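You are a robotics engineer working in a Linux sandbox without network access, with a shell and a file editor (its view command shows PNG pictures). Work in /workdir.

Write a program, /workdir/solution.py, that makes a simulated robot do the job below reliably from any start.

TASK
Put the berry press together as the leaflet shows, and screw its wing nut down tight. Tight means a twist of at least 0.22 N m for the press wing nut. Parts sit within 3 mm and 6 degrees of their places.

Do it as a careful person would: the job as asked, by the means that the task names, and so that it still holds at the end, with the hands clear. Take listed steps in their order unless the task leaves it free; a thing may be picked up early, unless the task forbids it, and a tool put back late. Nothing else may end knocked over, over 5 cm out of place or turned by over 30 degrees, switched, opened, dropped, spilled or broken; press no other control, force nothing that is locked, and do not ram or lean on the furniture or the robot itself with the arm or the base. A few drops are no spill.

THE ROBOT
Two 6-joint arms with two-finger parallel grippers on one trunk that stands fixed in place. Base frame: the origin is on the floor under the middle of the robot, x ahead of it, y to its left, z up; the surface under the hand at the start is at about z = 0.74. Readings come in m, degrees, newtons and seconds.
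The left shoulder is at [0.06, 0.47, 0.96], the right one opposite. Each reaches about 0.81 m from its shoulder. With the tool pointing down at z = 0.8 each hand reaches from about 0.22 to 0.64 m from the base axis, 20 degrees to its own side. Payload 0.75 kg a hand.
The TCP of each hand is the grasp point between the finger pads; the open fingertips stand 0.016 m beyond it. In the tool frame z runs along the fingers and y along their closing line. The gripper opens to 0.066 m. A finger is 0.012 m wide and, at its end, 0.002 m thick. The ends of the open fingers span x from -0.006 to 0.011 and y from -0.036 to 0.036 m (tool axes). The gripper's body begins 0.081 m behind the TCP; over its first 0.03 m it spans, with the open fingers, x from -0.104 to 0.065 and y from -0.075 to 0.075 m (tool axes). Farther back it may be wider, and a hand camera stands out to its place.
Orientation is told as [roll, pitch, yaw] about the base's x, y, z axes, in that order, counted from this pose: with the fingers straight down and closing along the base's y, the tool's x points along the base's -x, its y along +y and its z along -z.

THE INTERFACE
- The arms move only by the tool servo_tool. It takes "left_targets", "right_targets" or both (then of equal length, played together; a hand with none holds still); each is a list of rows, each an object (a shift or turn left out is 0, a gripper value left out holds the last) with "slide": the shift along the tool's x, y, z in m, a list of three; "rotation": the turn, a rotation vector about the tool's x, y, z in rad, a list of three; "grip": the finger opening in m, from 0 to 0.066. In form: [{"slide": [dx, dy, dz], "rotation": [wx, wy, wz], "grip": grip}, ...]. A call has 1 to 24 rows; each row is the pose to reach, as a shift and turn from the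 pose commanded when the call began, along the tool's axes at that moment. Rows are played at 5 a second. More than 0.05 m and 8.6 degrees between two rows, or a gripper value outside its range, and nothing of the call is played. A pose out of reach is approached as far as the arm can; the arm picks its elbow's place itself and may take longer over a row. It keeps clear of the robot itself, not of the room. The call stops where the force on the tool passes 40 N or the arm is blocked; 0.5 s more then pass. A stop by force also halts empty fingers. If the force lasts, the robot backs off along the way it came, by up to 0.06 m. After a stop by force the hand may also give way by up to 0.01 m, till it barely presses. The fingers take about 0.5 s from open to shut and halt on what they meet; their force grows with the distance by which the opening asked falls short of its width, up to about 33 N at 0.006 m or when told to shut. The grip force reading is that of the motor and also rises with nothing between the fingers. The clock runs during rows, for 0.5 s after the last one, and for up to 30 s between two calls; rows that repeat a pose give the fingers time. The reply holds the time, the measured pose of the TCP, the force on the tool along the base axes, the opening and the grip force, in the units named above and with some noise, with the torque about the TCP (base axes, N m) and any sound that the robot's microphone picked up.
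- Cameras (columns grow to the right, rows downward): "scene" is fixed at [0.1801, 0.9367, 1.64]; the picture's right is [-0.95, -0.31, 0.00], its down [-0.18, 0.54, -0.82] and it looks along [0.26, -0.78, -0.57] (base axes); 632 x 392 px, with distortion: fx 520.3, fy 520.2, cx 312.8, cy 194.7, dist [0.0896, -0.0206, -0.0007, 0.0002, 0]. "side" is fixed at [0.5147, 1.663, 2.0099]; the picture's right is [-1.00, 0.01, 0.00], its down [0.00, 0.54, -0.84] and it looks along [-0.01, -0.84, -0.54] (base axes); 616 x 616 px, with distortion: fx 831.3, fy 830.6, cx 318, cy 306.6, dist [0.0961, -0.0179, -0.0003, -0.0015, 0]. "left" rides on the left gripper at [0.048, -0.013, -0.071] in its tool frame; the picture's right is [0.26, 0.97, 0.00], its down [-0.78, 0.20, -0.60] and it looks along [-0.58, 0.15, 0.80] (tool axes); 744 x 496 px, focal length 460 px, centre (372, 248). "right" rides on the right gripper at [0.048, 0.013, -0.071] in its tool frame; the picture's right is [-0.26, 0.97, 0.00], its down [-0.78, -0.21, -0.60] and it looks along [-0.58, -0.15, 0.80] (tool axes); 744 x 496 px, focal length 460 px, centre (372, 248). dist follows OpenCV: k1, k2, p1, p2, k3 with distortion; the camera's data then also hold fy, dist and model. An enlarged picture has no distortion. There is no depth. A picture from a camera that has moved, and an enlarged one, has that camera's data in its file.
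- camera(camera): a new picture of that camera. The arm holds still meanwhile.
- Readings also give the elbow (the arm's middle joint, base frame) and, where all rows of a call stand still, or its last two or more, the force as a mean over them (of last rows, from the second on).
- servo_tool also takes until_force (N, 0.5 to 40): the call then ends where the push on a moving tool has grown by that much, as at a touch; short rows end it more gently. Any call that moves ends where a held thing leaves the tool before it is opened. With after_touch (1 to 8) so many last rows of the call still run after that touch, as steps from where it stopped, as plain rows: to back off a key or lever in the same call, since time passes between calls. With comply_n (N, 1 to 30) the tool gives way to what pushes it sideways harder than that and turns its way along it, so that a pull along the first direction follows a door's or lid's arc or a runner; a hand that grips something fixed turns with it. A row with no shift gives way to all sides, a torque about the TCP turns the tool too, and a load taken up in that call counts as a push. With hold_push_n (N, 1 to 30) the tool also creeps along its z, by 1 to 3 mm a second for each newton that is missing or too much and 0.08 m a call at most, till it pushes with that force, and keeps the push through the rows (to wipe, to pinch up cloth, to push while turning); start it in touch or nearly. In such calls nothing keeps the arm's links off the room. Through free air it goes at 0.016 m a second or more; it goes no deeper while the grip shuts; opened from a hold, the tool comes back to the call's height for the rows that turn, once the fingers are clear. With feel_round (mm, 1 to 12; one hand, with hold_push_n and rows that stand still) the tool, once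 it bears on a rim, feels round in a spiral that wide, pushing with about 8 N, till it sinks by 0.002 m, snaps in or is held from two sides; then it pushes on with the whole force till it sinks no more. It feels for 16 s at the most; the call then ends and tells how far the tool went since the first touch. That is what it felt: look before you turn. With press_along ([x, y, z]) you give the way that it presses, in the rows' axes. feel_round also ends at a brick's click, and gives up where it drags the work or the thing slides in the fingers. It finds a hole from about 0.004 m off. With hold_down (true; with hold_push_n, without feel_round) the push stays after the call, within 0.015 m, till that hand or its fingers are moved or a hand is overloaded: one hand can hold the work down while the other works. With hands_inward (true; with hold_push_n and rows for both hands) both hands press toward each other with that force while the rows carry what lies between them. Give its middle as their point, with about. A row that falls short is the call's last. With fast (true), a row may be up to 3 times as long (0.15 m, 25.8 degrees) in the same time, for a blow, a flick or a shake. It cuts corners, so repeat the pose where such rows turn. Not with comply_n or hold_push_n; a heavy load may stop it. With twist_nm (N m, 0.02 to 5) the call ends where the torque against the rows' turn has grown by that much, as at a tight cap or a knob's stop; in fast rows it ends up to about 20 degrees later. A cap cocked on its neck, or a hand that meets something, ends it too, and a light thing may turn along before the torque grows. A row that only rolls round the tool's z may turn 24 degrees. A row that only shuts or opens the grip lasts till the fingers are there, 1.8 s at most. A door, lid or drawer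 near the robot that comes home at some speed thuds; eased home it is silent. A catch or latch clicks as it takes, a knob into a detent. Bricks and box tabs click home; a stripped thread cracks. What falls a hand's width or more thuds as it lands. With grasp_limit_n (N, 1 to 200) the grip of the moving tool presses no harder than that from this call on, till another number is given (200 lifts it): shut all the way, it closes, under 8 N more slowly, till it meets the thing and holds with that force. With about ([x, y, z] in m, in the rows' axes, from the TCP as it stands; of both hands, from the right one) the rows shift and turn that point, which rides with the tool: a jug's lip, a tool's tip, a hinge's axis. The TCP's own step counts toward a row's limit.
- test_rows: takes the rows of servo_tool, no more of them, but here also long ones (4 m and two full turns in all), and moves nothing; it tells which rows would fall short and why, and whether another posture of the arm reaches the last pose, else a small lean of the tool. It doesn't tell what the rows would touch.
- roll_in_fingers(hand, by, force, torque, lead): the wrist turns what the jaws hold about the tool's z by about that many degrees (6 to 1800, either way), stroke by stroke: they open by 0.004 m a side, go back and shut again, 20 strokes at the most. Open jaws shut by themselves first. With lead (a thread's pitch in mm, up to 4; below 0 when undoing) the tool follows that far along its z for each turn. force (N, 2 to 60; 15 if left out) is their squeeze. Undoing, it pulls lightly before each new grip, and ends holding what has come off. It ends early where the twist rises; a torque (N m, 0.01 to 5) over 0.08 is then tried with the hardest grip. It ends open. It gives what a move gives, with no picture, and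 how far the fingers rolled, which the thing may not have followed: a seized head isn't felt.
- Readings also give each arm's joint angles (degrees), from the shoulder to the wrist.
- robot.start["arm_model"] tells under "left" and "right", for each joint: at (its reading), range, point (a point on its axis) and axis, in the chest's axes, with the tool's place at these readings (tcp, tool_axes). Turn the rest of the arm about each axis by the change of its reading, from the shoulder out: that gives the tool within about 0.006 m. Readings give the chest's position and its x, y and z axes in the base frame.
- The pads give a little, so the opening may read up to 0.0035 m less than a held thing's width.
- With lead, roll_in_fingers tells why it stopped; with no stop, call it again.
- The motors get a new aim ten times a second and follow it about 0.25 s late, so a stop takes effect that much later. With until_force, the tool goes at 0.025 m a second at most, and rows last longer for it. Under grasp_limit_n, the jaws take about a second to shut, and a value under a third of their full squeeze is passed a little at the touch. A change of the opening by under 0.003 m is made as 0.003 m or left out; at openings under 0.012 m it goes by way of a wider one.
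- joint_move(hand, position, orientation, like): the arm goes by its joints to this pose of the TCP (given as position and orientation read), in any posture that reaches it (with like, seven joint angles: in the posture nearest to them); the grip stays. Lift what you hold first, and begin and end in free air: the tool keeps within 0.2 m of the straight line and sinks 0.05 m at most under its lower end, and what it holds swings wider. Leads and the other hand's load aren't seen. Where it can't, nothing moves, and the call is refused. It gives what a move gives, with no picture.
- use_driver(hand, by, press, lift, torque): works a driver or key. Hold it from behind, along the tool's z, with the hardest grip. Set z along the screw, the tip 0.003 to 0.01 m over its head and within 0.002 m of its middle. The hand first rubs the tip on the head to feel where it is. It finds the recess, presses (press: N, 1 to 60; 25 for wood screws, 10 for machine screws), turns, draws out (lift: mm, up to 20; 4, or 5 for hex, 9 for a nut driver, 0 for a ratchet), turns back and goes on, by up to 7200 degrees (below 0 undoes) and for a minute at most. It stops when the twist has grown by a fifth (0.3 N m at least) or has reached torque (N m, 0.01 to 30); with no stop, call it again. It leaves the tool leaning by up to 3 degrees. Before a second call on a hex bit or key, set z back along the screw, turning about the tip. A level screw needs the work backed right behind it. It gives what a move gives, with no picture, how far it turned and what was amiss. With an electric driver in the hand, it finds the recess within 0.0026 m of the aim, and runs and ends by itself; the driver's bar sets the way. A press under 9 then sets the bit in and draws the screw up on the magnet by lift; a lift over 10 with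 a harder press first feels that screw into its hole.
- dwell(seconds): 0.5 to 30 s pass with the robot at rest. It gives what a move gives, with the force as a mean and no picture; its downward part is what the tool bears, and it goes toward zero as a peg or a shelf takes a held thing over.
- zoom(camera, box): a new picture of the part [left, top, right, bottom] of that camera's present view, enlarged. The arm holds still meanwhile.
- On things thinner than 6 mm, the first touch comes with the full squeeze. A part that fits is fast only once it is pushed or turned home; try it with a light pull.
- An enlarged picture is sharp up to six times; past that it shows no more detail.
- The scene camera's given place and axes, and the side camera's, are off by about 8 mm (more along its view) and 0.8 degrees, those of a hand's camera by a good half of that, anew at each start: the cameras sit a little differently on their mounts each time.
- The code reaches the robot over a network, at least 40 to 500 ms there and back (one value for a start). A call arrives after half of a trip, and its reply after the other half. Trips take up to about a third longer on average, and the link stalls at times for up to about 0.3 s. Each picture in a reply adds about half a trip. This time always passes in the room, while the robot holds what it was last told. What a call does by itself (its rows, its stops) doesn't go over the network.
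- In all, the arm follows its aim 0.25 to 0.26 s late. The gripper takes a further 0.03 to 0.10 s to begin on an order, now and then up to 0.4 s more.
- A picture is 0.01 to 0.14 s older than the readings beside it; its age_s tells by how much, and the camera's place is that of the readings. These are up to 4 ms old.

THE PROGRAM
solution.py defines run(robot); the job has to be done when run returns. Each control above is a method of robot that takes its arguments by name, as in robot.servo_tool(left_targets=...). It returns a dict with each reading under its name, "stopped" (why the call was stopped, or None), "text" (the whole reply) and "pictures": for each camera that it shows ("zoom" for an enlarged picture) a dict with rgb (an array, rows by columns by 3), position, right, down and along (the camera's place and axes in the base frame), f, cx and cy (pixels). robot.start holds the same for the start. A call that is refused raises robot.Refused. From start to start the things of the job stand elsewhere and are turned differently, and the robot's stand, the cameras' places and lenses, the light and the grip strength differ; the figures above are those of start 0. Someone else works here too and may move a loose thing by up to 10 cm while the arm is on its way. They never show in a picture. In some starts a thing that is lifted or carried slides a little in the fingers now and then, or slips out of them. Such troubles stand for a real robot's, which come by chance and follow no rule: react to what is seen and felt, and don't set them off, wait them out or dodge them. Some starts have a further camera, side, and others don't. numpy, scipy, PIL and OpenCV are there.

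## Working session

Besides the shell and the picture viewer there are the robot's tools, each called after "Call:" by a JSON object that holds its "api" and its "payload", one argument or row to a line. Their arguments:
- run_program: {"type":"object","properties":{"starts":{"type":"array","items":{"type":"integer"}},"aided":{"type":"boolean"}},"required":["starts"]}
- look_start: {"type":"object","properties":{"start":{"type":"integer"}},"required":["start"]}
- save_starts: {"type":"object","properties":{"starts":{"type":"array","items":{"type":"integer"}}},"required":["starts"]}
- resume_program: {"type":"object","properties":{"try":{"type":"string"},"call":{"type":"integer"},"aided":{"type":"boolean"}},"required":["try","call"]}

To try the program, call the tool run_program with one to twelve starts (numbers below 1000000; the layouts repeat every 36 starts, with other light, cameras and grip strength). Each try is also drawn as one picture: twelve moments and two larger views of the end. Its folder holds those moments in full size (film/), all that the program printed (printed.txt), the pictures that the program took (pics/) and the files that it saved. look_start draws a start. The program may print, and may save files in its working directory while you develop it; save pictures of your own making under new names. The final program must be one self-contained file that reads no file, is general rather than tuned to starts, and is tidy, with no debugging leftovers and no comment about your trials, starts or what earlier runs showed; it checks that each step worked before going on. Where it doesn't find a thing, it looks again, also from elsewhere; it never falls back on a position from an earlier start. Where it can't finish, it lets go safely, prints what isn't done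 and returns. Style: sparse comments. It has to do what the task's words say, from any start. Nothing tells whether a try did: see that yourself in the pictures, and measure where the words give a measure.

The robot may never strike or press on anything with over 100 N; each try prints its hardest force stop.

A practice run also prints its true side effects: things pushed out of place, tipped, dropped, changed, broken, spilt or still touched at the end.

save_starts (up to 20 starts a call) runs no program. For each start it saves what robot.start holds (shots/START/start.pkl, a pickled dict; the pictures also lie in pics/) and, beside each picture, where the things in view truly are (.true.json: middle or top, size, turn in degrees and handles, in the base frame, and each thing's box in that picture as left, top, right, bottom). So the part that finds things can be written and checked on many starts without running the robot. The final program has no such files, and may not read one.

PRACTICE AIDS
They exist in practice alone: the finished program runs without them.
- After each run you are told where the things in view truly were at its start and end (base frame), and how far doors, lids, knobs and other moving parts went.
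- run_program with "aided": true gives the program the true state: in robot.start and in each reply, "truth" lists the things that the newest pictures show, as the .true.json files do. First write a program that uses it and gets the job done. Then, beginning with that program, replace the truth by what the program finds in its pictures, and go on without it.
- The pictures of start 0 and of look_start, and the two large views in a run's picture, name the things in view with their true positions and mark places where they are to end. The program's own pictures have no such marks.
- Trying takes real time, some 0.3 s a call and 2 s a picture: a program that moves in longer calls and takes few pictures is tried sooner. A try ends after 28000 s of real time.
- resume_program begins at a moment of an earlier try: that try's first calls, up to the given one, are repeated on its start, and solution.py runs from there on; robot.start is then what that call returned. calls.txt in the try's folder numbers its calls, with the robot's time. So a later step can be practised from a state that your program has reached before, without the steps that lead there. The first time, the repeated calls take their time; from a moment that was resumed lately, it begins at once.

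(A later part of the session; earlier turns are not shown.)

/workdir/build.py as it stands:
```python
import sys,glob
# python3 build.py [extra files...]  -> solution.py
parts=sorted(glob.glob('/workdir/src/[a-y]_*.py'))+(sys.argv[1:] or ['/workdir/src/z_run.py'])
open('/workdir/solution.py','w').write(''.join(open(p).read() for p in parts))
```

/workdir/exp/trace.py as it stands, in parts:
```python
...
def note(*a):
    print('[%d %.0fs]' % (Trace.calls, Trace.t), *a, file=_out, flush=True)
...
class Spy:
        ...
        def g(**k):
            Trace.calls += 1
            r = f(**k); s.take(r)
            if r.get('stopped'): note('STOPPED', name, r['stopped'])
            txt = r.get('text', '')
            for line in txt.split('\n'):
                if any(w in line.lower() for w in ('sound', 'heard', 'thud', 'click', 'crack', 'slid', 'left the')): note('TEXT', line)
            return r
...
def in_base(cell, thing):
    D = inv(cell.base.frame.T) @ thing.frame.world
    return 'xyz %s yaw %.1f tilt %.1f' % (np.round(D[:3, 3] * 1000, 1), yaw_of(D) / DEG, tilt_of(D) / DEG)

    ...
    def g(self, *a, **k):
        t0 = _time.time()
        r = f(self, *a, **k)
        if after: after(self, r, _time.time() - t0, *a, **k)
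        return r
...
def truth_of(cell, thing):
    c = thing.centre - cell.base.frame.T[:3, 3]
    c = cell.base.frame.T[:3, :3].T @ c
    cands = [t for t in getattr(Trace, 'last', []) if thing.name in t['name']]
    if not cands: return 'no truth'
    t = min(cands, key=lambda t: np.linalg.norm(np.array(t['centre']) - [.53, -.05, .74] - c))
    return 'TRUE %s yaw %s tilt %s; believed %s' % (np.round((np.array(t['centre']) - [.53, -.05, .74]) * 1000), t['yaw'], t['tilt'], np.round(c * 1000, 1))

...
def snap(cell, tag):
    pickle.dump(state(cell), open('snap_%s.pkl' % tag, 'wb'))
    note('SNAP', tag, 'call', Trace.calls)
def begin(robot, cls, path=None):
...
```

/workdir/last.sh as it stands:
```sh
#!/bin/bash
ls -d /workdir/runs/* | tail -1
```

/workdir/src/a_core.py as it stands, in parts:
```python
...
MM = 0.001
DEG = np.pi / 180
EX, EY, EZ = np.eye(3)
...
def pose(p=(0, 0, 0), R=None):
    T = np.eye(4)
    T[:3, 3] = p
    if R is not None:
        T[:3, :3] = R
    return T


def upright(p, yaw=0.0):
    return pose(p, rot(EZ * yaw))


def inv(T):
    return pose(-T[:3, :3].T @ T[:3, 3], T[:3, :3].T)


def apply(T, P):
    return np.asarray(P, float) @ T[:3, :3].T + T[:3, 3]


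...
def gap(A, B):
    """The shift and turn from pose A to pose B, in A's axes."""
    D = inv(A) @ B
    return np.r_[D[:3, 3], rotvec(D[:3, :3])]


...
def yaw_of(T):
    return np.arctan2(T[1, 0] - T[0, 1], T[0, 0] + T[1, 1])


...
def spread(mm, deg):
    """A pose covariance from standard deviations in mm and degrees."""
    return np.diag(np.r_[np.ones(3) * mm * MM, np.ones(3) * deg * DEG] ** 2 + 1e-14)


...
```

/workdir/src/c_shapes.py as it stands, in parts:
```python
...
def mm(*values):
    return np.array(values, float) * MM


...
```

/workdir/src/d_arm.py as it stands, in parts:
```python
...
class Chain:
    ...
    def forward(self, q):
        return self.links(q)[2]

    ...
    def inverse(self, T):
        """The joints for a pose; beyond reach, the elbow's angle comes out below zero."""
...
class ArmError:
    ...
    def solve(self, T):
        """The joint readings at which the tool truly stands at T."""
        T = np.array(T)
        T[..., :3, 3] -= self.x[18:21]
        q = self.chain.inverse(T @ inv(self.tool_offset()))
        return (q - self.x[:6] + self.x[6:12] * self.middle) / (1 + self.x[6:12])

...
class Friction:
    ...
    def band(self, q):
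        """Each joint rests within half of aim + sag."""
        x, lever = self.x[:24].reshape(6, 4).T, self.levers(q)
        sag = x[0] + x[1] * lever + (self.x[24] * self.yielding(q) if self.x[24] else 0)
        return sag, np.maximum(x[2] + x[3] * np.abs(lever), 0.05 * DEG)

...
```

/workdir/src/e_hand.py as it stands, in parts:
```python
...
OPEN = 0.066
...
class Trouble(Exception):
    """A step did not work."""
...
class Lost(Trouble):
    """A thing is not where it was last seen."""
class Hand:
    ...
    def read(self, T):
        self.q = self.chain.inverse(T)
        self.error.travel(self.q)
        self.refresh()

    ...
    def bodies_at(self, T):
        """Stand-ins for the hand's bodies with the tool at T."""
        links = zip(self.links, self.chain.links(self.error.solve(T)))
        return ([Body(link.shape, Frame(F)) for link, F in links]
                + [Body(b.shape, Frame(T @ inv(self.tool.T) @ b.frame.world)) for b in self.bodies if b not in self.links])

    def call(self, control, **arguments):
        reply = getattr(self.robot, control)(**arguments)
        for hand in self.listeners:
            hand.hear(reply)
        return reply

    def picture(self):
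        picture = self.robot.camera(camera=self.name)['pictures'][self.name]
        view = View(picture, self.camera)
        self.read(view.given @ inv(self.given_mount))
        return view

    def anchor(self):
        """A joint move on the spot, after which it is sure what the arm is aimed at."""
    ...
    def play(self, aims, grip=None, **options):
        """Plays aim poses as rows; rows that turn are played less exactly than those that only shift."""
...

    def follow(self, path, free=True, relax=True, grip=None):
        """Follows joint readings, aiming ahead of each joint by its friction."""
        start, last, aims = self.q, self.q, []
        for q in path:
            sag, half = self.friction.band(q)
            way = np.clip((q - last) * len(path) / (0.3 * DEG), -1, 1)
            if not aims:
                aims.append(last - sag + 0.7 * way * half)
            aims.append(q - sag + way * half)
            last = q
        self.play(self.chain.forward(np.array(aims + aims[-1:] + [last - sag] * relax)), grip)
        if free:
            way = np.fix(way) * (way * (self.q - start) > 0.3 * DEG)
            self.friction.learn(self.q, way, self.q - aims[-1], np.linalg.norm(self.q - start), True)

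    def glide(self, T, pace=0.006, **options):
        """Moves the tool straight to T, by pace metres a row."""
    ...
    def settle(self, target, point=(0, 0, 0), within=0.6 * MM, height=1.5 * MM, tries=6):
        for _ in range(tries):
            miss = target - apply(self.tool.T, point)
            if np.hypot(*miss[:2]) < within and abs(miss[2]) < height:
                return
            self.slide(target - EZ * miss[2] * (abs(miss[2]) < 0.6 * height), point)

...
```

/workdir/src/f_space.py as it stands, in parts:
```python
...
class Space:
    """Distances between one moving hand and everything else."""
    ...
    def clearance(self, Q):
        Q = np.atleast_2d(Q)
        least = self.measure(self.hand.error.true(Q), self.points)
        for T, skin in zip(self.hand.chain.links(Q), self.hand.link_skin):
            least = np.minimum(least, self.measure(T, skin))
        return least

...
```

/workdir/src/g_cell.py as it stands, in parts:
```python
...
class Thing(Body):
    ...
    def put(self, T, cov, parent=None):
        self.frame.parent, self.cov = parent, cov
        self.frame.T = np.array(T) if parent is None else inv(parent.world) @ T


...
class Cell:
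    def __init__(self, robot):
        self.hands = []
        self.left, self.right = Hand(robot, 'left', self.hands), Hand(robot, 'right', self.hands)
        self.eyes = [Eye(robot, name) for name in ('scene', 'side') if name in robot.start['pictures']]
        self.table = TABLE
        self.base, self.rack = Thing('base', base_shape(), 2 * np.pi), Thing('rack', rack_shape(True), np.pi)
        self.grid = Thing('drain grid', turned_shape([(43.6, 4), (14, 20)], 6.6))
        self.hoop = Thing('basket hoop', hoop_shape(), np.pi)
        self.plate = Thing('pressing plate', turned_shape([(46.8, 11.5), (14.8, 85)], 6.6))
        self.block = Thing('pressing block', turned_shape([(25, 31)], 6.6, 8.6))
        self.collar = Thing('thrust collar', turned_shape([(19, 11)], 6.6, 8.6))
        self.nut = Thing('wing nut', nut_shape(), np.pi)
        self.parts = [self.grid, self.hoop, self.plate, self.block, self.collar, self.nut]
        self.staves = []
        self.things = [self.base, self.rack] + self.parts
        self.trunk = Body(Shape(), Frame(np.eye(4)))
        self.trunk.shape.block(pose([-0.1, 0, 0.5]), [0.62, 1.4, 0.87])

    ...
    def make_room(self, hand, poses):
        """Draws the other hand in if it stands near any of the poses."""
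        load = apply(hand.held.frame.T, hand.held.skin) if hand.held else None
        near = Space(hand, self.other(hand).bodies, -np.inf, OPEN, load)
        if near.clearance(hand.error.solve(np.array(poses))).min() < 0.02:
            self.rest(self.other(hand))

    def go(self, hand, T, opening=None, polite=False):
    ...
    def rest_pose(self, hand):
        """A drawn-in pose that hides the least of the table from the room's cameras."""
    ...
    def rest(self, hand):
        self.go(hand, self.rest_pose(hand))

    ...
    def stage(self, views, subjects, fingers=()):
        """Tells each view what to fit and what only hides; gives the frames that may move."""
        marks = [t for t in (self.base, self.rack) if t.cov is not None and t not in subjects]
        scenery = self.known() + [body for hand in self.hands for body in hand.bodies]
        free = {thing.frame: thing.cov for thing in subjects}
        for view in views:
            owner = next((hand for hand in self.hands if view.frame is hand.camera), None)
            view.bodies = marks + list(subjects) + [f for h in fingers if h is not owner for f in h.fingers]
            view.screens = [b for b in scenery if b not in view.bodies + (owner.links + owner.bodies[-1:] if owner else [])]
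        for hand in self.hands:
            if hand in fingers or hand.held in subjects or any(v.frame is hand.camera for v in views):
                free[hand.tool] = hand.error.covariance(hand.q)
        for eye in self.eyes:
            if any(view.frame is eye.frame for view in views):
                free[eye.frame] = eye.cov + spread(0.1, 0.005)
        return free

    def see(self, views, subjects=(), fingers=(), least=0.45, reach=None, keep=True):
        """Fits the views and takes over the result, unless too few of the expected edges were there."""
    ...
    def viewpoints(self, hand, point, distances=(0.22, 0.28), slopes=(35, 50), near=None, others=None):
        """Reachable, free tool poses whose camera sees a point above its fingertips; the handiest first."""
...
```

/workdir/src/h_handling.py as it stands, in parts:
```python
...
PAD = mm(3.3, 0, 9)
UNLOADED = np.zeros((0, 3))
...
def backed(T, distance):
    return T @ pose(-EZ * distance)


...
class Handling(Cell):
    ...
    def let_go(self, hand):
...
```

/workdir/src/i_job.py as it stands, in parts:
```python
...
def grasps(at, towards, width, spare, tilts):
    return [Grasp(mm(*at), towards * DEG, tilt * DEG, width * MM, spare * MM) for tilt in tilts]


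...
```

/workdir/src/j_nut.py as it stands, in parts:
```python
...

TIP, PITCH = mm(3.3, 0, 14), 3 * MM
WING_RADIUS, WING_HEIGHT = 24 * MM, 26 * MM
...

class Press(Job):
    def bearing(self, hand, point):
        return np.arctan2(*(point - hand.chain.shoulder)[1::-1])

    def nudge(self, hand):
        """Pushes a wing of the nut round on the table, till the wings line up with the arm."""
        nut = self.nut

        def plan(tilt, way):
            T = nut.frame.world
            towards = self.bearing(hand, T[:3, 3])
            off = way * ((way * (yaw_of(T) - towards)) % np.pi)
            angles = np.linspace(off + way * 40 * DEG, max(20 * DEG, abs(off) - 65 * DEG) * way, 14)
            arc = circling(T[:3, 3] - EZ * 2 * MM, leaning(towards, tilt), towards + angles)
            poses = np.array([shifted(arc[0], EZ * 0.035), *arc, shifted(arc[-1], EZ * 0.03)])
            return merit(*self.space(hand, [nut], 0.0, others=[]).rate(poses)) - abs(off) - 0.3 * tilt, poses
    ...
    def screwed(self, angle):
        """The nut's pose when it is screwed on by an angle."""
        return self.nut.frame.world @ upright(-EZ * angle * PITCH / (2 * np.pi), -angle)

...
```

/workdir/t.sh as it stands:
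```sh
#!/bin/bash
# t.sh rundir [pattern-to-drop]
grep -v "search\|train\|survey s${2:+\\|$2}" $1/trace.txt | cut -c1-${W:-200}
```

```bash
cd /workdir; W=150 ./t.sh $(./last.sh) 'see#\|grip '
```

```text
[946 1630s] STROKE left tilt 50 w 26.0 angle 70 xyz [ -0.1   0.  197.9] yaw -0.1 tilt 0.6 TRUE [  0.   0. 215.] yaw 180.0 tilt 0;  real 16
[947 1635s]     end xyz [  0.    0.2 198.4] yaw -68.0 tilt 0.2 F [-7.3  5.5  0.4] T [-0.01 -0.2   0.19]
[961 1674s] STROKE right tilt 45 w 25.6 angle 115 xyz [ -0.1  -0.  198.1] yaw -70.3 tilt 0.5 TRUE [  0.   0. 215.] yaw 109.0 tilt 0;  real 43
[963 1681s]     end xyz [ -0.2   0.3 198.4] yaw 178.1 tilt 0.3 F [ 0.5 -0.7  0.2] T [-0.13 -0.05  0.07]
[977 1723s] STROKE left tilt 55 w 5.2 angle 90 xyz [ -0.3   0.1 198.1] yaw 176.1 tilt 0.1 TRUE [  0.   0. 214.] yaw -5.0 tilt 0; b real 75
[979 1730s]     end xyz [  0.1   0.1 197.5] yaw 88.0 tilt 0.1 F [ 4.9 -3.8  0.4] T [-0.01  0.06  0.  ]
[993 1768s] STROKE right tilt 50 w 25.9 angle 125 xyz [ -0.1  -0.  197.2] yaw 87.6 tilt 0.7 TRUE [  0.   0. 214.] yaw -92.0 tilt 0;  real 103
[995 1776s]     end xyz [  0.2  -0.1 197.6] yaw -36.3 tilt 0.2 F [ -7.2 -11.6  -1.4] T [-0.05 -0.17  0.11]
[1011 1820s] STROKE left tilt 50 w 25.9 angle 65 xyz [  0.1  -0.  197.3] yaw -34.8 tilt 0.3 TRUE [  0.   0. 213.] yaw 145.0 tilt 0;  real 137
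[1012 1825s]     end xyz [  0.3   0.3 198.1] yaw -98.5 tilt 0.3 F [-7.3  4.9 -0.2] T [ 0.02 -0.03 -0.04]
[1029 1869s] STROKE right tilt 50 w 25.9 angle 125 xyz [  0.2   0.1 197.2] yaw -87.6 tilt 0.9 TRUE [  0.   0. 213.] yaw 92.0 tilt 0; b real 166
[1031 1877s]     end xyz [  0.1   0.1 196.7] yaw 148.4 tilt 0.3 F [-5.9 -9.   0.1] T [-0.11 -0.07 -0.05]
[1048 1921s] STROKE left tilt 50 w 25.7 angle 65 xyz [ -0.    0.1 196.5] yaw 149.0 tilt 0.2 TRUE [  0.   0. 213.] yaw -31.0 tilt 0;  real 199
[1049 1926s]     end xyz [  0.4   0.4 197.1] yaw 85.1 tilt 0.4 F [-1.6 -0.2 -0.8] T [ 0.05 -0.21  0.04]
[1064 1965s] STROKE right tilt 50 w 5.1 angle 120 xyz [  0.2   0.2 196.3] yaw 95.7 tilt 0.3 TRUE [  0.   0. 212.] yaw -84.0 tilt 0;  real 227
[1066 1973s]     end xyz [  0.2  -0.  195.7] yaw -24.3 tilt 0.1 F [-1.8 -2.3 -0.7] T [-0.18 -0.19 -0.14]
[1083 2018s] STROKE left tilt 50 w 26.1 angle 75 xyz [  0.1   0.1 195.5] yaw -24.2 tilt 0.3 TRUE [  0.   0. 212.] yaw 156.0 tilt 0;  real 263
[1084 2023s]     end xyz [  0.3   0.4 196.2] yaw -96.4 tilt 0.6 F [ 1.9 -3.  -0.2] T [ 0.1  -0.01 -0.03]
[1099 2063s] STROKE right tilt 40 w 5.2 angle 115 xyz [  0.2   0.2 195.5] yaw -85.8 tilt 0.3 TRUE [  0.   0. 211.] yaw 96.0 tilt 0; b real 293
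[1101 2071s]     end xyz [ -0.6   0.2 195. ] yaw 162.4 tilt 0.1 F [-4.4 -8.8  0.5] T [-0.11 -0.23  0.12]
[1116 2112s] STROKE left tilt 50 w 5.2 angle 75 xyz [ -0.6   0.2 194.9] yaw 163.6 tilt 0.2 TRUE [  0.   0. 211.] yaw -17.0 tilt 0;  real 325
[1117 2117s]     end xyz [ -0.3   0.2 194.7] yaw 91.7 tilt 0.1 F [-6.5  4.3 -0.4] T [ 0.08 -0.01  0.13]
[1133 2159s] STROKE right tilt 50 w 26.1 angle 125 xyz [ -0.2   0.1 194.2] yaw 91.9 tilt 0.6 TRUE [  0.   0. 211.] yaw -88.0 tilt 0;  real 353
[1135 2167s]     end xyz [ -0.2  -0.4 194.3] yaw -31.9 tilt 0.1 F [ -8.3 -15.7  -1. ] T [-0.01 -0.2   0.09]
[1150 2210s] STROKE left tilt 50 w 25.7 angle 70 xyz [ -0.2  -0.2 194.1] yaw -30.1 tilt 0.1 TRUE [  0.   0. 210.] yaw 150.0 tilt 0;  real 389
[1151 2215s]     end xyz [  0.    0.3 195. ] yaw -98.0 tilt 0.3 F [-16.3  12.1   0.2] T [-0.2  -0.16 -0.02]
[1168 2258s] STROKE right tilt 50 w 25.9 angle 125 xyz [  0.1   0.1 194.2] yaw -87.1 tilt 0.6 TRUE [  0.   0. 210.] yaw 93.0 tilt 0; b real 418
[1170 2266s]     end xyz [ -1.1   0.4 194.3] yaw 149.0 tilt 0.2 F [ 7.  11.8  3.2] T [-0.16  0.21 -0.07]
[1184 2307s] STROKE left tilt 55 w 5.2 angle 75 xyz [ -1.    0.3 193.9] yaw 161.5 tilt 0.2 TRUE [  0.   0. 209.] yaw -18.0 tilt 0;  real 449
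[1185 2312s]     end xyz [  0.6   1.  193.5] yaw 89.3 tilt 0.4 F [-18.5  12.5  -0.3] T [-0.35 -0.11  0.03]
[1201 2354s] STROKE right tilt 45 w 26.1 angle 125 xyz [  0.4   0.7 192.9] yaw 89.1 tilt 0.7 TRUE [  0.   0. 209.] yaw -91.0 tilt 0;  real 480
[1203 2362s]     end xyz [ -0.2   0.1 194.1] yaw -34.9 tilt 0.5 F [0.2 0.8 0. ] T [ 0.11 -0.14 -0.02]
[1217 2403s] STROKE left tilt 55 w 5.1 angle 70 xyz [ -0.2   0.1 193.4] yaw -22.5 tilt 0.2 TRUE [  0.   0. 208.] yaw 158.0 tilt 0;  real 512
[1218 2408s]     end xyz [  0.3   0.4 192.6] yaw -90.2 tilt 0.3 F [-11.7   7.3  -0.5] T [-0.13 -0.03  0.27]
[1233 2448s] STROKE right tilt 45 w 26.1 angle 125 xyz [  0.2   0.2 192.1] yaw -90.2 tilt 0.7 TRUE [  0.   0. 208.] yaw 89.0 tilt 0; b real 543
[1235 2456s]     end xyz [ -0.7   0.7 192.9] yaw 146.2 tilt 0.4 F [-4.7 -7.6 -0.6] T [-0.04 -0.16  0.09]
[1252 2501s] STROKE left tilt 45 w 5.2 angle 65 xyz [ -0.6   0.6 192.5] yaw 158.1 tilt 0.4 TRUE [  0.   0. 208.] yaw -22.0 tilt 0;  real 585
[1253 2505s]     end xyz [ -0.2   0.4 192.3] yaw 93.9 tilt 0.1 F [-18.2  13.5  -0.3] T [-0.36 -0.16  0.04]
[1266 2542s] STROKE right tilt 40 w 5.2 angle 115 xyz [ -0.2   0.2 191.6] yaw 94.0 tilt 0.1 TRUE [  0.   0. 207.] yaw -85.0 tilt 0;  real 617
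[1268 2550s]     end xyz [ -0.5  -0.2 191.5] yaw -17.7 tilt 0.3 F [-10.4 -16.6  -0.9] T [-0.03 -0.34  0.1 ]
[1282 2591s] STROKE left tilt 45 w 5.2 angle 70 xyz [ -0.5  -0.1 191.2] yaw -16.9 tilt 0.4 TRUE [  0.   0. 207.] yaw 164.0 tilt 0;  real 653
[1283 2595s]     end xyz [  0.5   0.2 191.1] yaw -84.8 tilt 0.3 F [ 0.8 -1.1  0.3] T [ 0.26 -0.03  0.08]
[1297 2633s] STROKE right tilt 50 w 5.2 angle 120 xyz [  0.3   0.1 190.6] yaw -84.9 tilt 0.2 TRUE [  0.   0. 206.] yaw 95.0 tilt 0; b real 681
[1299 2641s]     end xyz [ -0.2  -0.1 190.3] yaw 155.0 tilt 0.2 F [10.1 16.4  4.3] T [-0.08  0.41 -0.08]
[1314 2684s] STROKE left tilt 50 w 26.0 angle 75 xyz [ -0.2   0.  190.1] yaw 154.8 tilt 0.3 TRUE [  0.   0. 206.] yaw -26.0 tilt 0;  real 717
[1315 2689s]     end xyz [  0.3  -0.4 190.6] yaw 83.0 tilt 0.2 F [ 0.1 -0.9 -0.4] T [ 0.13 -0.08  0.13]
[1331 2732s] STROKE right tilt 50 w 26.1 angle 125 xyz [  0.2  -0.3 190. ] yaw 94.2 tilt 0.6 TRUE [  0.   0. 206.] yaw -86.0 tilt 0;  real 752
[1333 2740s]     end xyz [ -4.5  -5.4 191.6] yaw -29.4 tilt 2.1 F [-21.7 -27.1   1.7] T [0.5  0.12 2.04]
[1336 2746s] STOPPED servo_tool stopped in row 11 (right hand): the held thing left the tool; the commanded pose is now the measured one
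[1336 2746s] TEXT stopped in row 11 (right hand): the held thing left the tool; the commanded pose is now the measured one
```

```bash
cd /workdir
grep -c . runs/026_start0/trace.txt; grep "TEXT\|STOPPED" runs/026_start0/trace.txt | cut -c1-200; tail -12 runs/026_start0/trace.txt | cut -c1-260; tail -22 runs/026_start0/calls.txt; cat src/j_nut.py | tail -50
```

```text
145
[1336 2746s] STOPPED servo_tool stopped in row 11 (right hand): the held thing left the tool; the commanded pose is now the measured one
[1336 2746s] TEXT stopped in row 11 (right hand): the held thing left the tool; the commanded pose is now the measured one
[1314 2684s] grip left 0 -> 26.0 33.3 q [-59.  66.  25.  44.  56. -58.]
[1314 2684s] STROKE left tilt 50 w 26.0 angle 75 xyz [ -0.2   0.  190.1] yaw 154.8 tilt 0.3 TRUE [  0.   0. 206.] yaw -26.0 tilt 0;  real 717
[1315 2689s]     end xyz [  0.3  -0.4 190.6] yaw 83.0 tilt 0.2 F [ 0.1 -0.9 -0.4] T [ 0.13 -0.08  0.13]
[1317 2692s] grip left 38 -> 37.6 0.0 q [-40.  65.  27. -37.  54.  59.]
[1319 2695s] see#200 sight_nut le/g nut:0.82(193) > left(-0.8 0.3 -0.0 | -0.0 -0.1 0.0) wing nut(0.1 0.1 -0.2 | 0.3 -0.6 11.2) 0.1s
[1328 2727s] see#201 sight_nut ri/rack:0.75(51) ri/g nut:0.81(194) > right(-0.7 -0.0 -0.7 | -0.0 0.1 -0.0) wing nut(0.0 0.0 -0.4 | 0.6 0.5 0.1) 0.1s
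[1331 2732s] grip right 0 -> 26.1 32.6 q [ 27.  70.  19.  52.  85. -82.]
[1331 2732s] STROKE right tilt 50 w 26.1 angle 125 xyz [  0.2  -0.3 190. ] yaw 94.2 tilt 0.6 TRUE [  0.   0. 206.] yaw -86.0 tilt 0;  real 752
[1333 2740s]     end xyz [ -4.5  -5.4 191.6] yaw -29.4 tilt 2.1 F [-21.7 -27.1   1.7] T [0.5  0.12 2.04]
[1335 2743s] grip right 38 -> 42.3 33.0 q [ 55.  57.  42. -48.  71.  83.]
[1336 2746s] STOPPED servo_tool stopped in row 11 (right hand): the held thing left the tool; the commanded pose is now the measured one
[1336 2746s] TEXT stopped in row 11 (right hand): the held thing left the tool; the commanded pose is now the measured one
1315 2689.2 s servo_tool
1316 2690.1 s servo_tool
1317 2691.8 s servo_tool
1318 2694.9 s servo_tool
1319 2695.0 s camera
1320 2698.3 s servo_tool
1321 2703.8 s servo_tool
1322 2709.4 s servo_tool
1323 2712.0 s servo_tool
1324 2717.6 s servo_tool
1325 2723.1 s servo_tool
1326 2724.4 s servo_tool
1327 2726.9 s servo_tool
1328 2727.1 s camera
1329 2729.5 s servo_tool
1330 2730.7 s servo_tool
1331 2732.4 s servo_tool
1332 2737.9 s servo_tool
1333 2740.5 s servo_tool
1334 2741.4 s servo_tool
1335 2742.9 s servo_tool
1336 2746.2 s servo_tool
        poses = plan(*choice)[1]
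        hand.grip(0)
        hand.glide(poses[1])
        hand.follow(hand.error.solve(poses[2:-1]), free=False)
        hand.glide(poses[-1])
        nut.cov = None

    def screwed(self, angle):
        """The nut's pose when it is screwed on by an angle."""
        return self.nut.frame.world @ upright(-EZ * angle * PITCH / (2 * np.pi), -angle)

    def best_stroke(self, grips):
        """The hand, the grasp, its pose on the nut, and the angle of the longest stroke."""
        angles, options = np.arange(0, 126, 5) * DEG, []
        poses = np.array([self.screwed(a) for a in angles])
        for hand in self.hands:
            for grasp in grips:
                space = self.space(hand, [self.nut], grasp.opening, UNLOADED, [])
                for turn in (0, np.pi):
                    grip = upright((0, 0, 0), turn) @ grasp.T
                    Q, clear = hand.error.solve(poses @ grip), hand.error.solve(poses @ backed(grip, 0.045))
                    room = np.minimum(hand.chain.room(Q), hand.chain.room(clear))
                    n = np.argmin(np.r_[room > 5 * DEG, False])
                    if n > 1:
                        n = np.argmin(np.r_[space.clearance(Q[:n]) > 2.5 * MM, False])
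                    if n > 1:
                        options.append((angles[n - 1] + 0.2 * np.median(room[:n]), hand, grasp, grip, angles[n - 1]))
        if not options:
            raise Trouble('no hand can turn the wing nut')
        return max(options, key=first)[1:]

    def sight_nut(self, views, mm, deg):
        nut = self.nut
        nut.cov = spread([0.3, 0.3, mm], [0.7, 0.7, deg])
        if not self.see(views, [nut], least=0.5):
            raise Lost('cannot make out the wing nut on the rod')

    def seize(self, hand, grasp, grip, angle):
        nut = self.nut
        self.make_room(hand, [self.screwed(a) @ grip for a in np.linspace(0, angle, 5)])
        self.go(hand, backed(nut.frame.world @ grip, 0.035), grasp.opening)
        self.sight_nut([hand.picture()], 0.4, 3)
        at, hand.hold = nut.frame.world @ grip, grasp
        hand.glide(at, relax=False)
        hand.settle(apply(at, PAD), PAD, 1.2 * MM, 1.5 * MM, 2)
        hand.grip(0, 4)
        if not -4.5 * MM < hand.width - grasp.width < 2.5 * MM:
            raise Lost('the fingers missed the wing nut')
        nut.put(nut.frame.world, nut.cov, hand.tool)
        hand.held = nut
```

View /workdir/tmp/m.png

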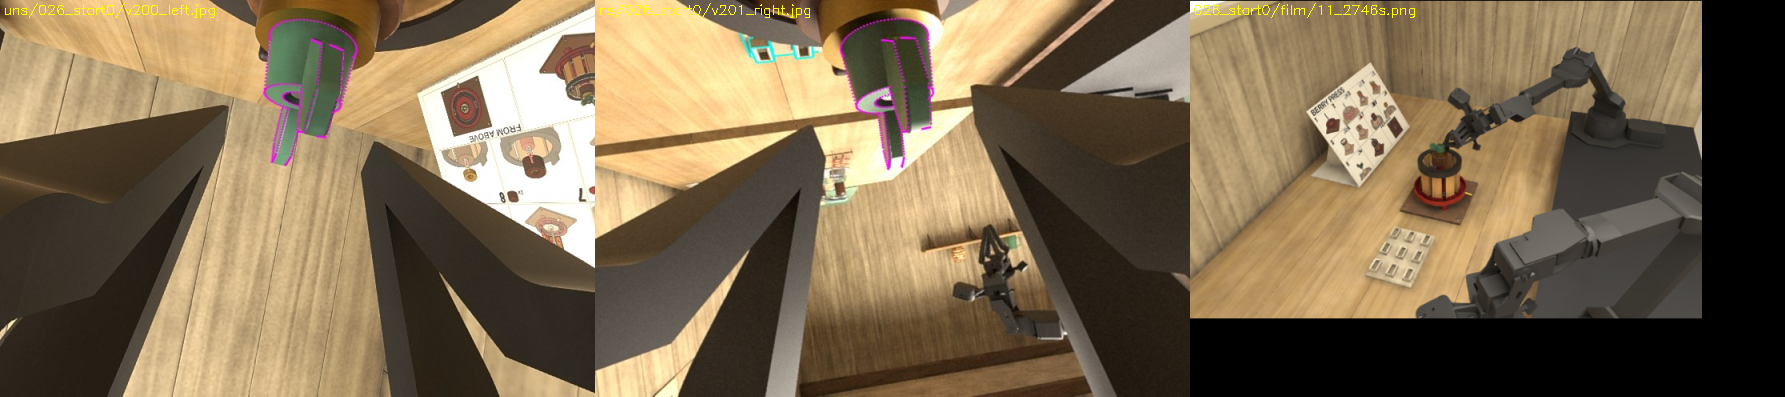

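```bash
cd /workdir && python3 - <<'EOF'
def sub(p, a, b, n=1):
    s=open(p).read(); assert a in s, (p, a); open(p,'w').write(s.replace(a,b) if n==0 else s.replace(a,b,n))
sub('src/e_hand.py', "def follow(self, path, free=True, relax=True, grip=None):", "def follow(self, path, free=True, relax=True, **options):")
sub('src/e_hand.py', "[last - sag] * relax)), grip)", "[last - sag] * relax)), **options)")
sub('src/g_cell.py', '''        """Draws the other hand in if it stands near any of the poses."""
        load = apply(hand.held.frame.T, hand.held.skin) if hand.held else None
        near = Space(hand, self.other(hand).bodies, -np.inf, OPEN, load)
        if near.clearance(hand.error.solve(np.array(poses))).min() < 0.02:
            self.rest(self.other(hand))
''', '''        """Takes the other hand aside if it stands near any of the poses."""
        other, load = self.other(hand), apply(hand.held.frame.T, hand.held.skin) if hand.held else None
        if Space(hand, other.bodies, -np.inf, OPEN, load).clearance(hand.error.solve(np.array(poses))).min() < 0.02:
            others = hand.bodies + [body for T in poses for body in hand.bodies_at(T)]
            aside = self.viewpoints(other, poses[-1][:3, 3], (0.21, 0.27), (15, 30), others=others)
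            self.go(other, aside[0] if aside else self.rest_pose(other))
''')
sub('src/g_cell.py', "        self.things = [self.base, self.rack] + self.parts\n", "        self.marks = [self.base, self.rack]\n        self.things = self.marks + self.parts\n")
sub('src/g_cell.py', "for t in (self.base, self.rack) if t.cov", "for t in self.marks if t.cov")
s=open('src/j_nut.py').read()
s=s[:s.index("    def screwed(self")]
s=s.replace("TIP, PITCH = mm(3.3, 0, 14), 3 * MM","TIP, PITCH = mm(3.3, 0, 14), 1.7 * MM")
s=s.replace('''class Press(Job):
''','''class Press(Job):
    def __init__(self, robot):
        super().__init__(robot)
        self.grips = [(grasp, bonus * DEG) for at, ahead, width, bonus in (
            ((0, 0, 14), 0, 25.6, 0), ((0, 0, 14), -14, 25.6, 7), ((-23, 0, 24), 0, 5.3, -45))
            for grasp in grasps(at, ahead, width, 9, range(35, 51, 5))]

''')
s+='''    def threaded(self, angle=0.0, press=0.0):
        """The nut's pose on the rod's axis, screwed on by an angle."""
        T = inv(self.base.frame.T) @ self.nut.frame.world
        return self.base.frame.T @ upright(EZ * (T[2, 3] - press - angle * PITCH / (2 * np.pi)), yaw_of(T) - angle)

    def best_stroke(self):
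        """The hand, the grasp, its pose on the nut, and the angle of the longest stroke."""
        angles, options = np.arange(0, 121, 5) * DEG, []
        poses = np.array([self.threaded(a) for a in angles])
        for hand in self.hands:
            for grasp, bonus in self.grips:
                space = self.space(hand, [self.nut], grasp.opening, UNLOADED, [])
                for turn in (0, np.pi):
                    grip = upright((0, 0, 0), turn) @ grasp.T
                    Q, before = hand.error.solve(poses @ grip), hand.error.solve(poses @ backed(grip, 0.035))
                    room = np.minimum(hand.chain.room(Q), hand.chain.room(before))
                    n = np.argmin(np.r_[room > 5 * DEG, False])
                    n = n and np.argmin(np.r_[space.clearance(Q[:n]) > 2 * MM, False])
                    if n > 3:
                        score = angles[n - 1] + bonus + 0.2 * np.median(room[:n])
                        options.append((score, hand, grasp, grip, angles[n - 1]))
        if not options:
            raise Trouble('no hand can turn the wing nut')
        return max(options, key=first)[1:]

    def sight_nut(self, hand, deg):
        self.nut.put(self.threaded(), spread([0.15, 0.15, 0.7], [0.4, 0.4, deg]))
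        if not self.see([hand.picture()], [self.nut], least=0.55):
            raise Lost('cannot make out the wing nut on the rod')

    def seize(self, hand, grasp, grip, angle):
        nut = self.nut
        self.make_room(hand, [backed(self.threaded(a) @ grip, back) for a in (0, angle / 2, angle) for back in (0.035, 0)])
        self.go(hand, backed(self.threaded() @ grip, 0.035), grasp.opening)
        self.sight_nut(hand, 3)
        at, hand.hold = self.threaded() @ grip, grasp
        hand.glide(at, relax=False)
        hand.settle(apply(at, PAD), PAD, 1.2 * MM, 1.5 * MM, 2)
        hand.grip(0, 3)
        if not -4.5 * MM < hand.width - grasp.width < 2.5 * MM:
            raise Lost('the fingers missed the wing nut')
        nut.put(self.threaded(), nut.cov, hand.tool)
        hand.held = nut

    def twist(self, hand, angle, **options):
        """Turns the held nut about the rod."""
        angles = np.linspace(0, angle, int(angle / (5.6 * DEG)) + 2)[1:]
        poses = np.array([self.threaded(a, 1.5 * MM) for a in angles]) @ inv(self.nut.frame.T)
        hand.follow(hand.error.solve(poses), free=False, relax=False, **options)

    def wrench(self, hand):
        """The torque with which the nut resists the hand."""
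        return (hand.torque + np.cross(hand.tool.T[:3, 3] - self.threaded()[:3, 3], hand.force))[2]
'''
open('src/j_nut.py','w').write(s)
EOF
cat > exp/e9.py <<'EOF'

def run(robot):
    cell = begin(robot, Press, '/workdir/runs/023_start0/snap_started.pkl')
    nut = cell.nut
    t0 = _time.time()
    axis = cell.base.frame.T
    C = inv(axis) @ cell.collar.frame.T
    note('collar', C[:3, 3] * 1000)
    cell.collar.put(axis @ pose([*C[:2, 3], 177 * MM]), cell.collar.cov)
    cell.marks.append(cell.collar)
    for n in range(30):
        if gap(axis, nut.frame.world)[2] < 189.5 * MM:
            snap(cell, 'n%d' % n)
        hand, grasp, grip, angle = cell.best_stroke()
        cell.seize(hand, grasp, grip, angle)
        txt = 'STROKE %s t%.0f w%.1f a%.0f %s %s real %.0f' % (hand.name[0], grasp.tilt / DEG, hand.width / MM, angle / DEG, in_base(cell, nut)[14:], truth_of(cell, nut)[14:32], _time.time() - t0)
        try:
            cell.twist(hand, angle, twist_nm=0.3)
            note(txt, 'M %.2f' % cell.wrench(hand))
        except Stopped as e:
            note(txt, 'M %.2f' % cell.wrench(hand), hand.force, hand.torque)
            hand.picture()
            note('   stop', in_base(cell, nut), truth_of(cell, nut)[:36])
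            if gap(axis, nut.frame.world)[2] < 190 * MM:
                hand.call('dwell', seconds=0.5)
                note('   dwell M %.2f' % cell.wrench(hand), in_base(cell, nut))
                hand.anchor()
                note('   anchored M %.2f' % cell.wrench(hand), in_base(cell, nut))
                start, held = cell.threaded(), inv(nut.frame.T)
                for a in np.arange(2, 50, 2) * DEG:
                    hand.play([hand.chain.forward(hand.error.solve(start @ upright((0, 0, 0), -a) @ held) - hand.friction.band(hand.q)[0])] * 2)
                    hand.picture()
                    note('    a %.0f yaw %.1f %s M %.2f Mz(tool) %.2f' % (a / DEG, yaw_of(inv(axis) @ nut.frame.world) / DEG, truth_of(cell, nut)[21:32], cell.wrench(hand), hand.torque @ hand.tool.T[:3, 2]), 'w %.1f' % (hand.width / MM))
                    if cell.wrench(hand) > 1.2:
                        break
                hand.hold.release = 0.05
                cell.let_go(hand)
                cell.sight_nut(hand, 15)
                break
            hand.anchor()
        cell.let_go(hand)
        cell.sight_nut(hand, 8)
    note('END', in_base(cell, nut), truth_of(cell, nut))
EOF
python3 build.py exp/trace.py exp/e9.py
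```

```text
(no output)
```

Call:
{"api": "resume_program", "payload": {
  "try": "023_start0",
  "call": 936,
  "aided": true
}}

```text
start 0: the program crashed; ended at 2306 s after 304 calls; force stops 2, the hardest at 40 N; side effects: lt nut is still touched; picture: runs/027_start0/film.png
truly, at the start (base frame, m): press stave middle [0.502, 0.284, 0.803], turned -90.0 degrees; press stave middle [0.502, 0.22, 0.803], turned -90.0 degrees; press stave middle [0.502, 0.156, 0.803], turned -90.0 degrees; press stave middle [0.55, 0.284, 0.803], turned -90.0 degrees; press stave middle [0.55, 0.22, 0.803], turned -90.0 degrees; press stave middle [0.55, 0.156, 0.803], turned -90.0 degrees; press stave middle [0.598, 0.284, 0.803], turned -90.0 degrees; press stave middle [0.598, 0.22, 0.803], turned -90.0 degrees; press stave middle [0.598, 0.156, 0.803], turned -90.0 degrees; drain grid middle [0.641, -0.251, 0.75], turned -78.0 degrees; basket hoop middle [0.449, -0.254, 0.758], turned -88.0 degrees; pressing plate middle [0.497, -0.409, 0.783], turned -74.0 degrees; pressing block middle [0.632, -0.366, 0.756], turned -81.0 degrees; thrust collar middle [0.597, -0.468, 0.745], turned -83.0 degrees; press wing nut middle [0.724, -0.395, 0.758], turned -124.0 degrees
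truly, at the end (base frame, m): press stave middle [0.582, -0.031, 0.835], turned -70.0 degrees; press stave middle [0.558, -0.098, 0.835], turned -150.0 degrees; press stave middle [0.474, -0.05, 0.835], turned -90.0 degrees; press stave middle [0.558, -0.002, 0.835], turned -28.0 degrees; press stave middle [0.521, 0.006, 0.835], turned 10.0 degrees; press stave middle [0.52, -0.105, 0.835], turned 170.0 degrees; press stave middle [0.582, -0.069, 0.835], turned -110.0 degrees; press stave middle [0.487, -0.086, 0.835], turned -49.0 degrees; press stave middle [0.487, -0.014, 0.835], turned -130.0 degrees; drain grid middle [0.531, -0.05, 0.79], turned 23.0 degrees; basket hoop middle [0.531, -0.05, 0.893], turned 90.0 degrees; pressing plate middle [0.529, -0.05, 0.842], turned 2.0 degrees; pressing block middle [0.531, -0.049, 0.901], turned 12.0 degrees; thrust collar middle [0.53, -0.05, 0.922], turned -30.0 degrees; press wing nut middle [0.53, -0.05, 0.946], turned -126.0 degrees; leaflet middle [0.899, -0.227, 0.873], turned -91.0 degrees
Traceback (most recent call last):
  File "solution.py", line 2111, in run
    cell.twist(hand, angle, twist_nm=0.3)
    ~~~~~~~~~~^^^^^^^^^^^^^^^^^^^^^^^^^^^
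  File "solution.py", line 1952, in twist
    hand.follow(hand.error.solve(poses), free=False, relax=False, **options)
    ~~~~~~~~~~~^^^^^^^^^^^^^^^^^^^^^^^^^^^^^^^^^^^^^^^^^^^^^^^^^^^^^^^^^^^^^
  File "solution.py", line 1002, in follow
    self.play(self.chain.forward(np.array(aims + aims[-1:] + [last - sag] * relax)), **options)
    ~~~~~~~~~^^^^^^^^^^^^^^^^^^^^^^^^^^^^^^^^^^^^^^^^^^^^^^^^^^^^^^^^^^^^^^^^^^^^^^^^^^^^^^^^^^
  File "solution.py", line 989, in play
    raise Stopped('the %s arm was stopped: %s' % (self.name, stopped))
<run_path>.Stopped: the right arm was stopped: stopped in row 23 (right hand): the force on the tool passed its limit at 40 N (the readings are from after the stop); the commanded pose is now the measured one

During handling of the above exception, another exception occurred:

Traceback (most recent call last):
  File "solution.py", line 2124, in run
    hand.play([hand.chain.forward(hand.error.solve(start @ upright((0, 0, 0), -a) @ held) - hand.friction.band(hand.q)[0])] * 2)
    ~~~~~~~~~^^^^^^^^^^^^^^^^^^^^^^^^^^^^^^^^^^^^^^^^^^^^^^^^^^^^^^^^^^^^^^^^^^^^^^^^^^^^^^^^^^^^^^^^^^^^^^^^^^^^^^^^^^^^^^^^^^^
  File "solution.py", line 989, in play
    raise Stopped('the %s arm was stopped: %s' % (self.name, stopped))
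<run_path>.Stopped: the right arm was stopped: stopped in row 2 (right hand): the force on the tool passed its limit at 40 N (the readings are from after the stop); the commanded pose is now the measured one
```

```bash
cd /workdir; W=170 ./t.sh $(./last.sh) 'see#\|grip '
```

```text
[936 1602s] collar [  0.8    0.21 177.3 ]
[947 1631s] STROKE l t50 w25.9 a70 .  197.8] yaw -0.1 tilt 0.0 . 215.] yaw -180.0 real 17 M 0.26
[959 1658s] STROKE r t45 w25.4 a115 .  197.1] yaw -71.8 tilt 0.0 . 215.] yaw 107.0  real 36 M 0.23
[974 1693s] STROKE l t50 w25.9 a60 .  196.8] yaw 170.8 tilt 0.0 . 214.] yaw -9.0 t real 63 M 0.23
[986 1719s] STROKE r t45 w25.6 a115 .  196.2] yaw 108.6 tilt 0.0 . 214.] yaw -73.0  real 81 M 0.25
[1001 1753s] STROKE l t50 w24.6 a75  196.] yaw -9.7 tilt 0.0 . 213.] yaw 170.0  real 108 M 0.27
[1012 1778s] STROKE r t50 w24.5 a120 .  195.4] yaw -85.2 tilt 0.0 . 213.] yaw 95.0 t real 128 M 0.21
[1025 1811s] STROKE l t50 w24.8 a60 .  195.1] yaw 155.6 tilt 0.0 . 213.] yaw -25.0  real 156 M 0.27
[1037 1837s] STROKE r t50 w24.5 a120 .  194.6] yaw 95.0 tilt 0.0 . 212.] yaw -86.0  real 178 M 0.07
[1052 1871s] STROKE l t50 w24.2 a60 .  194.3] yaw -24.5 tilt 0.0 . 212.] yaw 155.0  real 208 M 0.26
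[1063 1898s] STROKE r t50 w24.8 a120 .  193.7] yaw -84.5 tilt 0.0 . 211.] yaw 96.0 t real 228 M 0.21
[1076 1932s] STROKE l t50 w24.5 a60 .  193.4] yaw 156.9 tilt 0.0 . 211.] yaw -24.0  real 255 M 0.26
[1086 1955s] STROKE r t50 w24.5 a120 .  192.8] yaw 96.5 tilt 0.0 . 211.] yaw -83.0  real 274 M 0.11
[1101 1988s] STROKE l t50 w24.6 a60 .  192.5] yaw -22.9 tilt 0.0 . 210.] yaw 156.0  real 303 M 0.22
[1113 2018s] STROKE r t45 w24.6 a120 .  192.1] yaw -83.3 tilt 0.0 . 210.] yaw 97.0 t real 323 M 0.27
[1126 2050s] STROKE l t50 w24.2 a60 .  191.7] yaw 157.8 tilt 0.0 . 209.] yaw -23.0  real 350 M 0.24
[1136 2072s] STROKE r t45 w24.4 a120 .  191.2] yaw 97.5 tilt 0.0 . 209.] yaw -82.0  real 367 M 0.28
[1149 2105s] STROKE l t50 w24.9 a60 .  190.9] yaw -21.7 tilt 0.0 . 208.] yaw 158.0  real 393 M 0.24
[1159 2128s] STROKE r t45 w24.5 a120 .  190.3] yaw -82.3 tilt 0.0 . 208.] yaw 97.0 t real 410 M 0.11
[1172 2160s] STROKE l t50 w24.5 a60 .  190.1] yaw 158.2 tilt 0.0 . 208.] yaw -23.0  real 439 M 0.24
[1183 2184s] STROKE r t45 w24.6 a120 .  189.4] yaw 98.0 tilt 0.0 . 207.] yaw -82.0  real 458 M 0.15
[1187 2189s] SNAP n20 call 1187
[1196 2215s] STROKE l t50 w24.4 a65 .  189.3] yaw -21.2 tilt 0.0 . 207.] yaw 158.0  real 484 M 0.27
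[1200 2221s] SNAP n21 call 1200
[1207 2238s] STROKE r t40 w24.3 a115 .  188.7] yaw -86.5 tilt 0.0 . 206.] yaw 94.0 t real 501 M 0.32
[1211 2244s] SNAP n22 call 1211
[1223 2276s] STROKE l t50 w24.4 a65 .  188.4] yaw 159.7 tilt 0.0 . 206.] yaw -21.0  real 528 M 0.23
[1227 2281s] SNAP n23 call 1227
[1236 2302s] STOPPED servo_tool stopped in row 23 (right hand): the force on the tool passed its limit at 40 N (the readings are from after the stop); the commanded pose 
[1236 2302s] STROKE r t50 w24.4 a120 .  187.9] yaw 94.5 tilt 0.0 . 206.] yaw -85.0  real 551 M -0.35 [1.9 8.  3.7] [ 0.24 -0.04 -0.25]
[1237 2302s]    stop xyz [ -9.2  -7.5 188.3] yaw -13.9 tilt 2.3 TRUE [  0.   0. 206.] yaw -126.0 til
[1238 2304s]    dwell M -0.30 xyz [ -9.   -7.6 188.6] yaw -13.9 tilt 2.3
[1239 2305s]    anchored M 0.83 xyz [ -9.2  -7.7 188.7] yaw -13.8 tilt 2.3
[1240 2306s] STOPPED servo_tool stopped in row 2 (right hand): the force on the tool passed its limit at 40 N (the readings are from after the stop); the commanded pose i
```

```bash
cd /workdir
cat > exp/e10.py <<'EOF'

def run(robot):
    cell = begin(robot, Press, '/workdir/runs/027_start0/snap_n23.pkl')
    nut = cell.nut
    axis = cell.base.frame.T
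    cell.marks.append(cell.collar)
    if WING: cell.grips = [(g, b) for g, b in cell.grips if g.width < 0.01]
    hand, grasp, grip, angle = cell.best_stroke()
    cell.seize(hand, grasp, grip, angle)
    start, held = cell.threaded(), inv(nut.frame.T)
    log = []
    for a in np.arange(4, 84, 4) * DEG:
        poses = np.array([start @ upright(-EZ * MM, -x) @ held for x in (a - 2 * DEG, a)])
        hand.follow(hand.error.solve(poses), free=False, relax=False)
        hand.picture()
        D = inv(axis) @ nut.frame.world
        lag = (hand.chain.inverse(hand.aim) + hand.friction.band(hand.q)[0] - hand.q) / DEG
        note('a %.0f yaw %.1f %s M %.2f Mz %.2f' % (a / DEG, yaw_of(D) / DEG, truth_of(cell, nut)[22:32], cell.wrench(hand), hand.torque @ hand.tool.T[:3, 2]), 'w %.1f' % (hand.width / MM), np.round(D[:2, 3] / MM, 1), 'Ft', np.round(hand.force @ hand.tool.T[:3, :3], 1), np.round(lag, 1))
        log.append((hand.q, hand.aim, hand.force, hand.torque, hand.tool.T, hand.friction.band(hand.q)))
        if cell.wrench(hand) > 1.3 or np.linalg.norm(hand.force) > 30:
            break
    pickle.dump(log, open('log.pkl', 'wb'))
    hand.hold.release = 0.05
    cell.let_go(hand)
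    hand.picture()
    note('END', in_base(cell, nut), truth_of(cell, nut))
WING = False
EOF
python3 build.py exp/trace.py exp/e10.py
```

```text
(no output)
```

Call:
{"api": "resume_program", "payload": {
  "try": "027_start0",
  "call": 1227,
  "aided": true
}}

```text
start 0: the program ran to its end; ended at 2332 s after 46 calls; force stops 0; side effects: none; picture: runs/028_start0/film.png
truly, at the start (base frame, m): press stave middle [0.502, 0.284, 0.803], turned -90.0 degrees; press stave middle [0.502, 0.22, 0.803], turned -90.0 degrees; press stave middle [0.502, 0.156, 0.803], turned -90.0 degrees; press stave middle [0.55, 0.284, 0.803], turned -90.0 degrees; press stave middle [0.55, 0.22, 0.803], turned -90.0 degrees; press stave middle [0.55, 0.156, 0.803], turned -90.0 degrees; press stave middle [0.598, 0.284, 0.803], turned -90.0 degrees; press stave middle [0.598, 0.22, 0.803], turned -90.0 degrees; press stave middle [0.598, 0.156, 0.803], turned -90.0 degrees; drain grid middle [0.641, -0.251, 0.75], turned -78.0 degrees; basket hoop middle [0.449, -0.254, 0.758], turned -88.0 degrees; pressing plate middle [0.497, -0.409, 0.783], turned -74.0 degrees; pressing block middle [0.632, -0.366, 0.756], turned -81.0 degrees; thrust collar middle [0.597, -0.468, 0.745], turned -83.0 degrees; press wing nut middle [0.724, -0.395, 0.758], turned -124.0 degrees
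truly, at the end (base frame, m): press stave middle [0.582, -0.031, 0.835], turned -70.0 degrees; press stave middle [0.558, -0.098, 0.835], turned -150.0 degrees; press stave middle [0.474, -0.05, 0.835], turned -90.0 degrees; press stave middle [0.558, -0.002, 0.835], turned -28.0 degrees; press stave middle [0.521, 0.006, 0.835], turned 10.0 degrees; press stave middle [0.52, -0.105, 0.835], turned 170.0 degrees; press stave middle [0.582, -0.069, 0.835], turned -110.0 degrees; press stave middle [0.487, -0.086, 0.835], turned -49.0 degrees; press stave middle [0.487, -0.014, 0.835], turned -130.0 degrees; basket hoop middle [0.531, -0.05, 0.893], turned 90.0 degrees; pressing plate middle [0.529, -0.05, 0.842], turned 2.0 degrees; pressing block middle [0.531, -0.049, 0.901], turned 12.0 degrees; thrust collar middle [0.53, -0.05, 0.922], turned -31.0 degrees; press wing nut middle [0.53, -0.05, 0.946], turned -117.0 degrees; leaflet middle [0.899, -0.227, 0.873], turned -91.0 degrees
```

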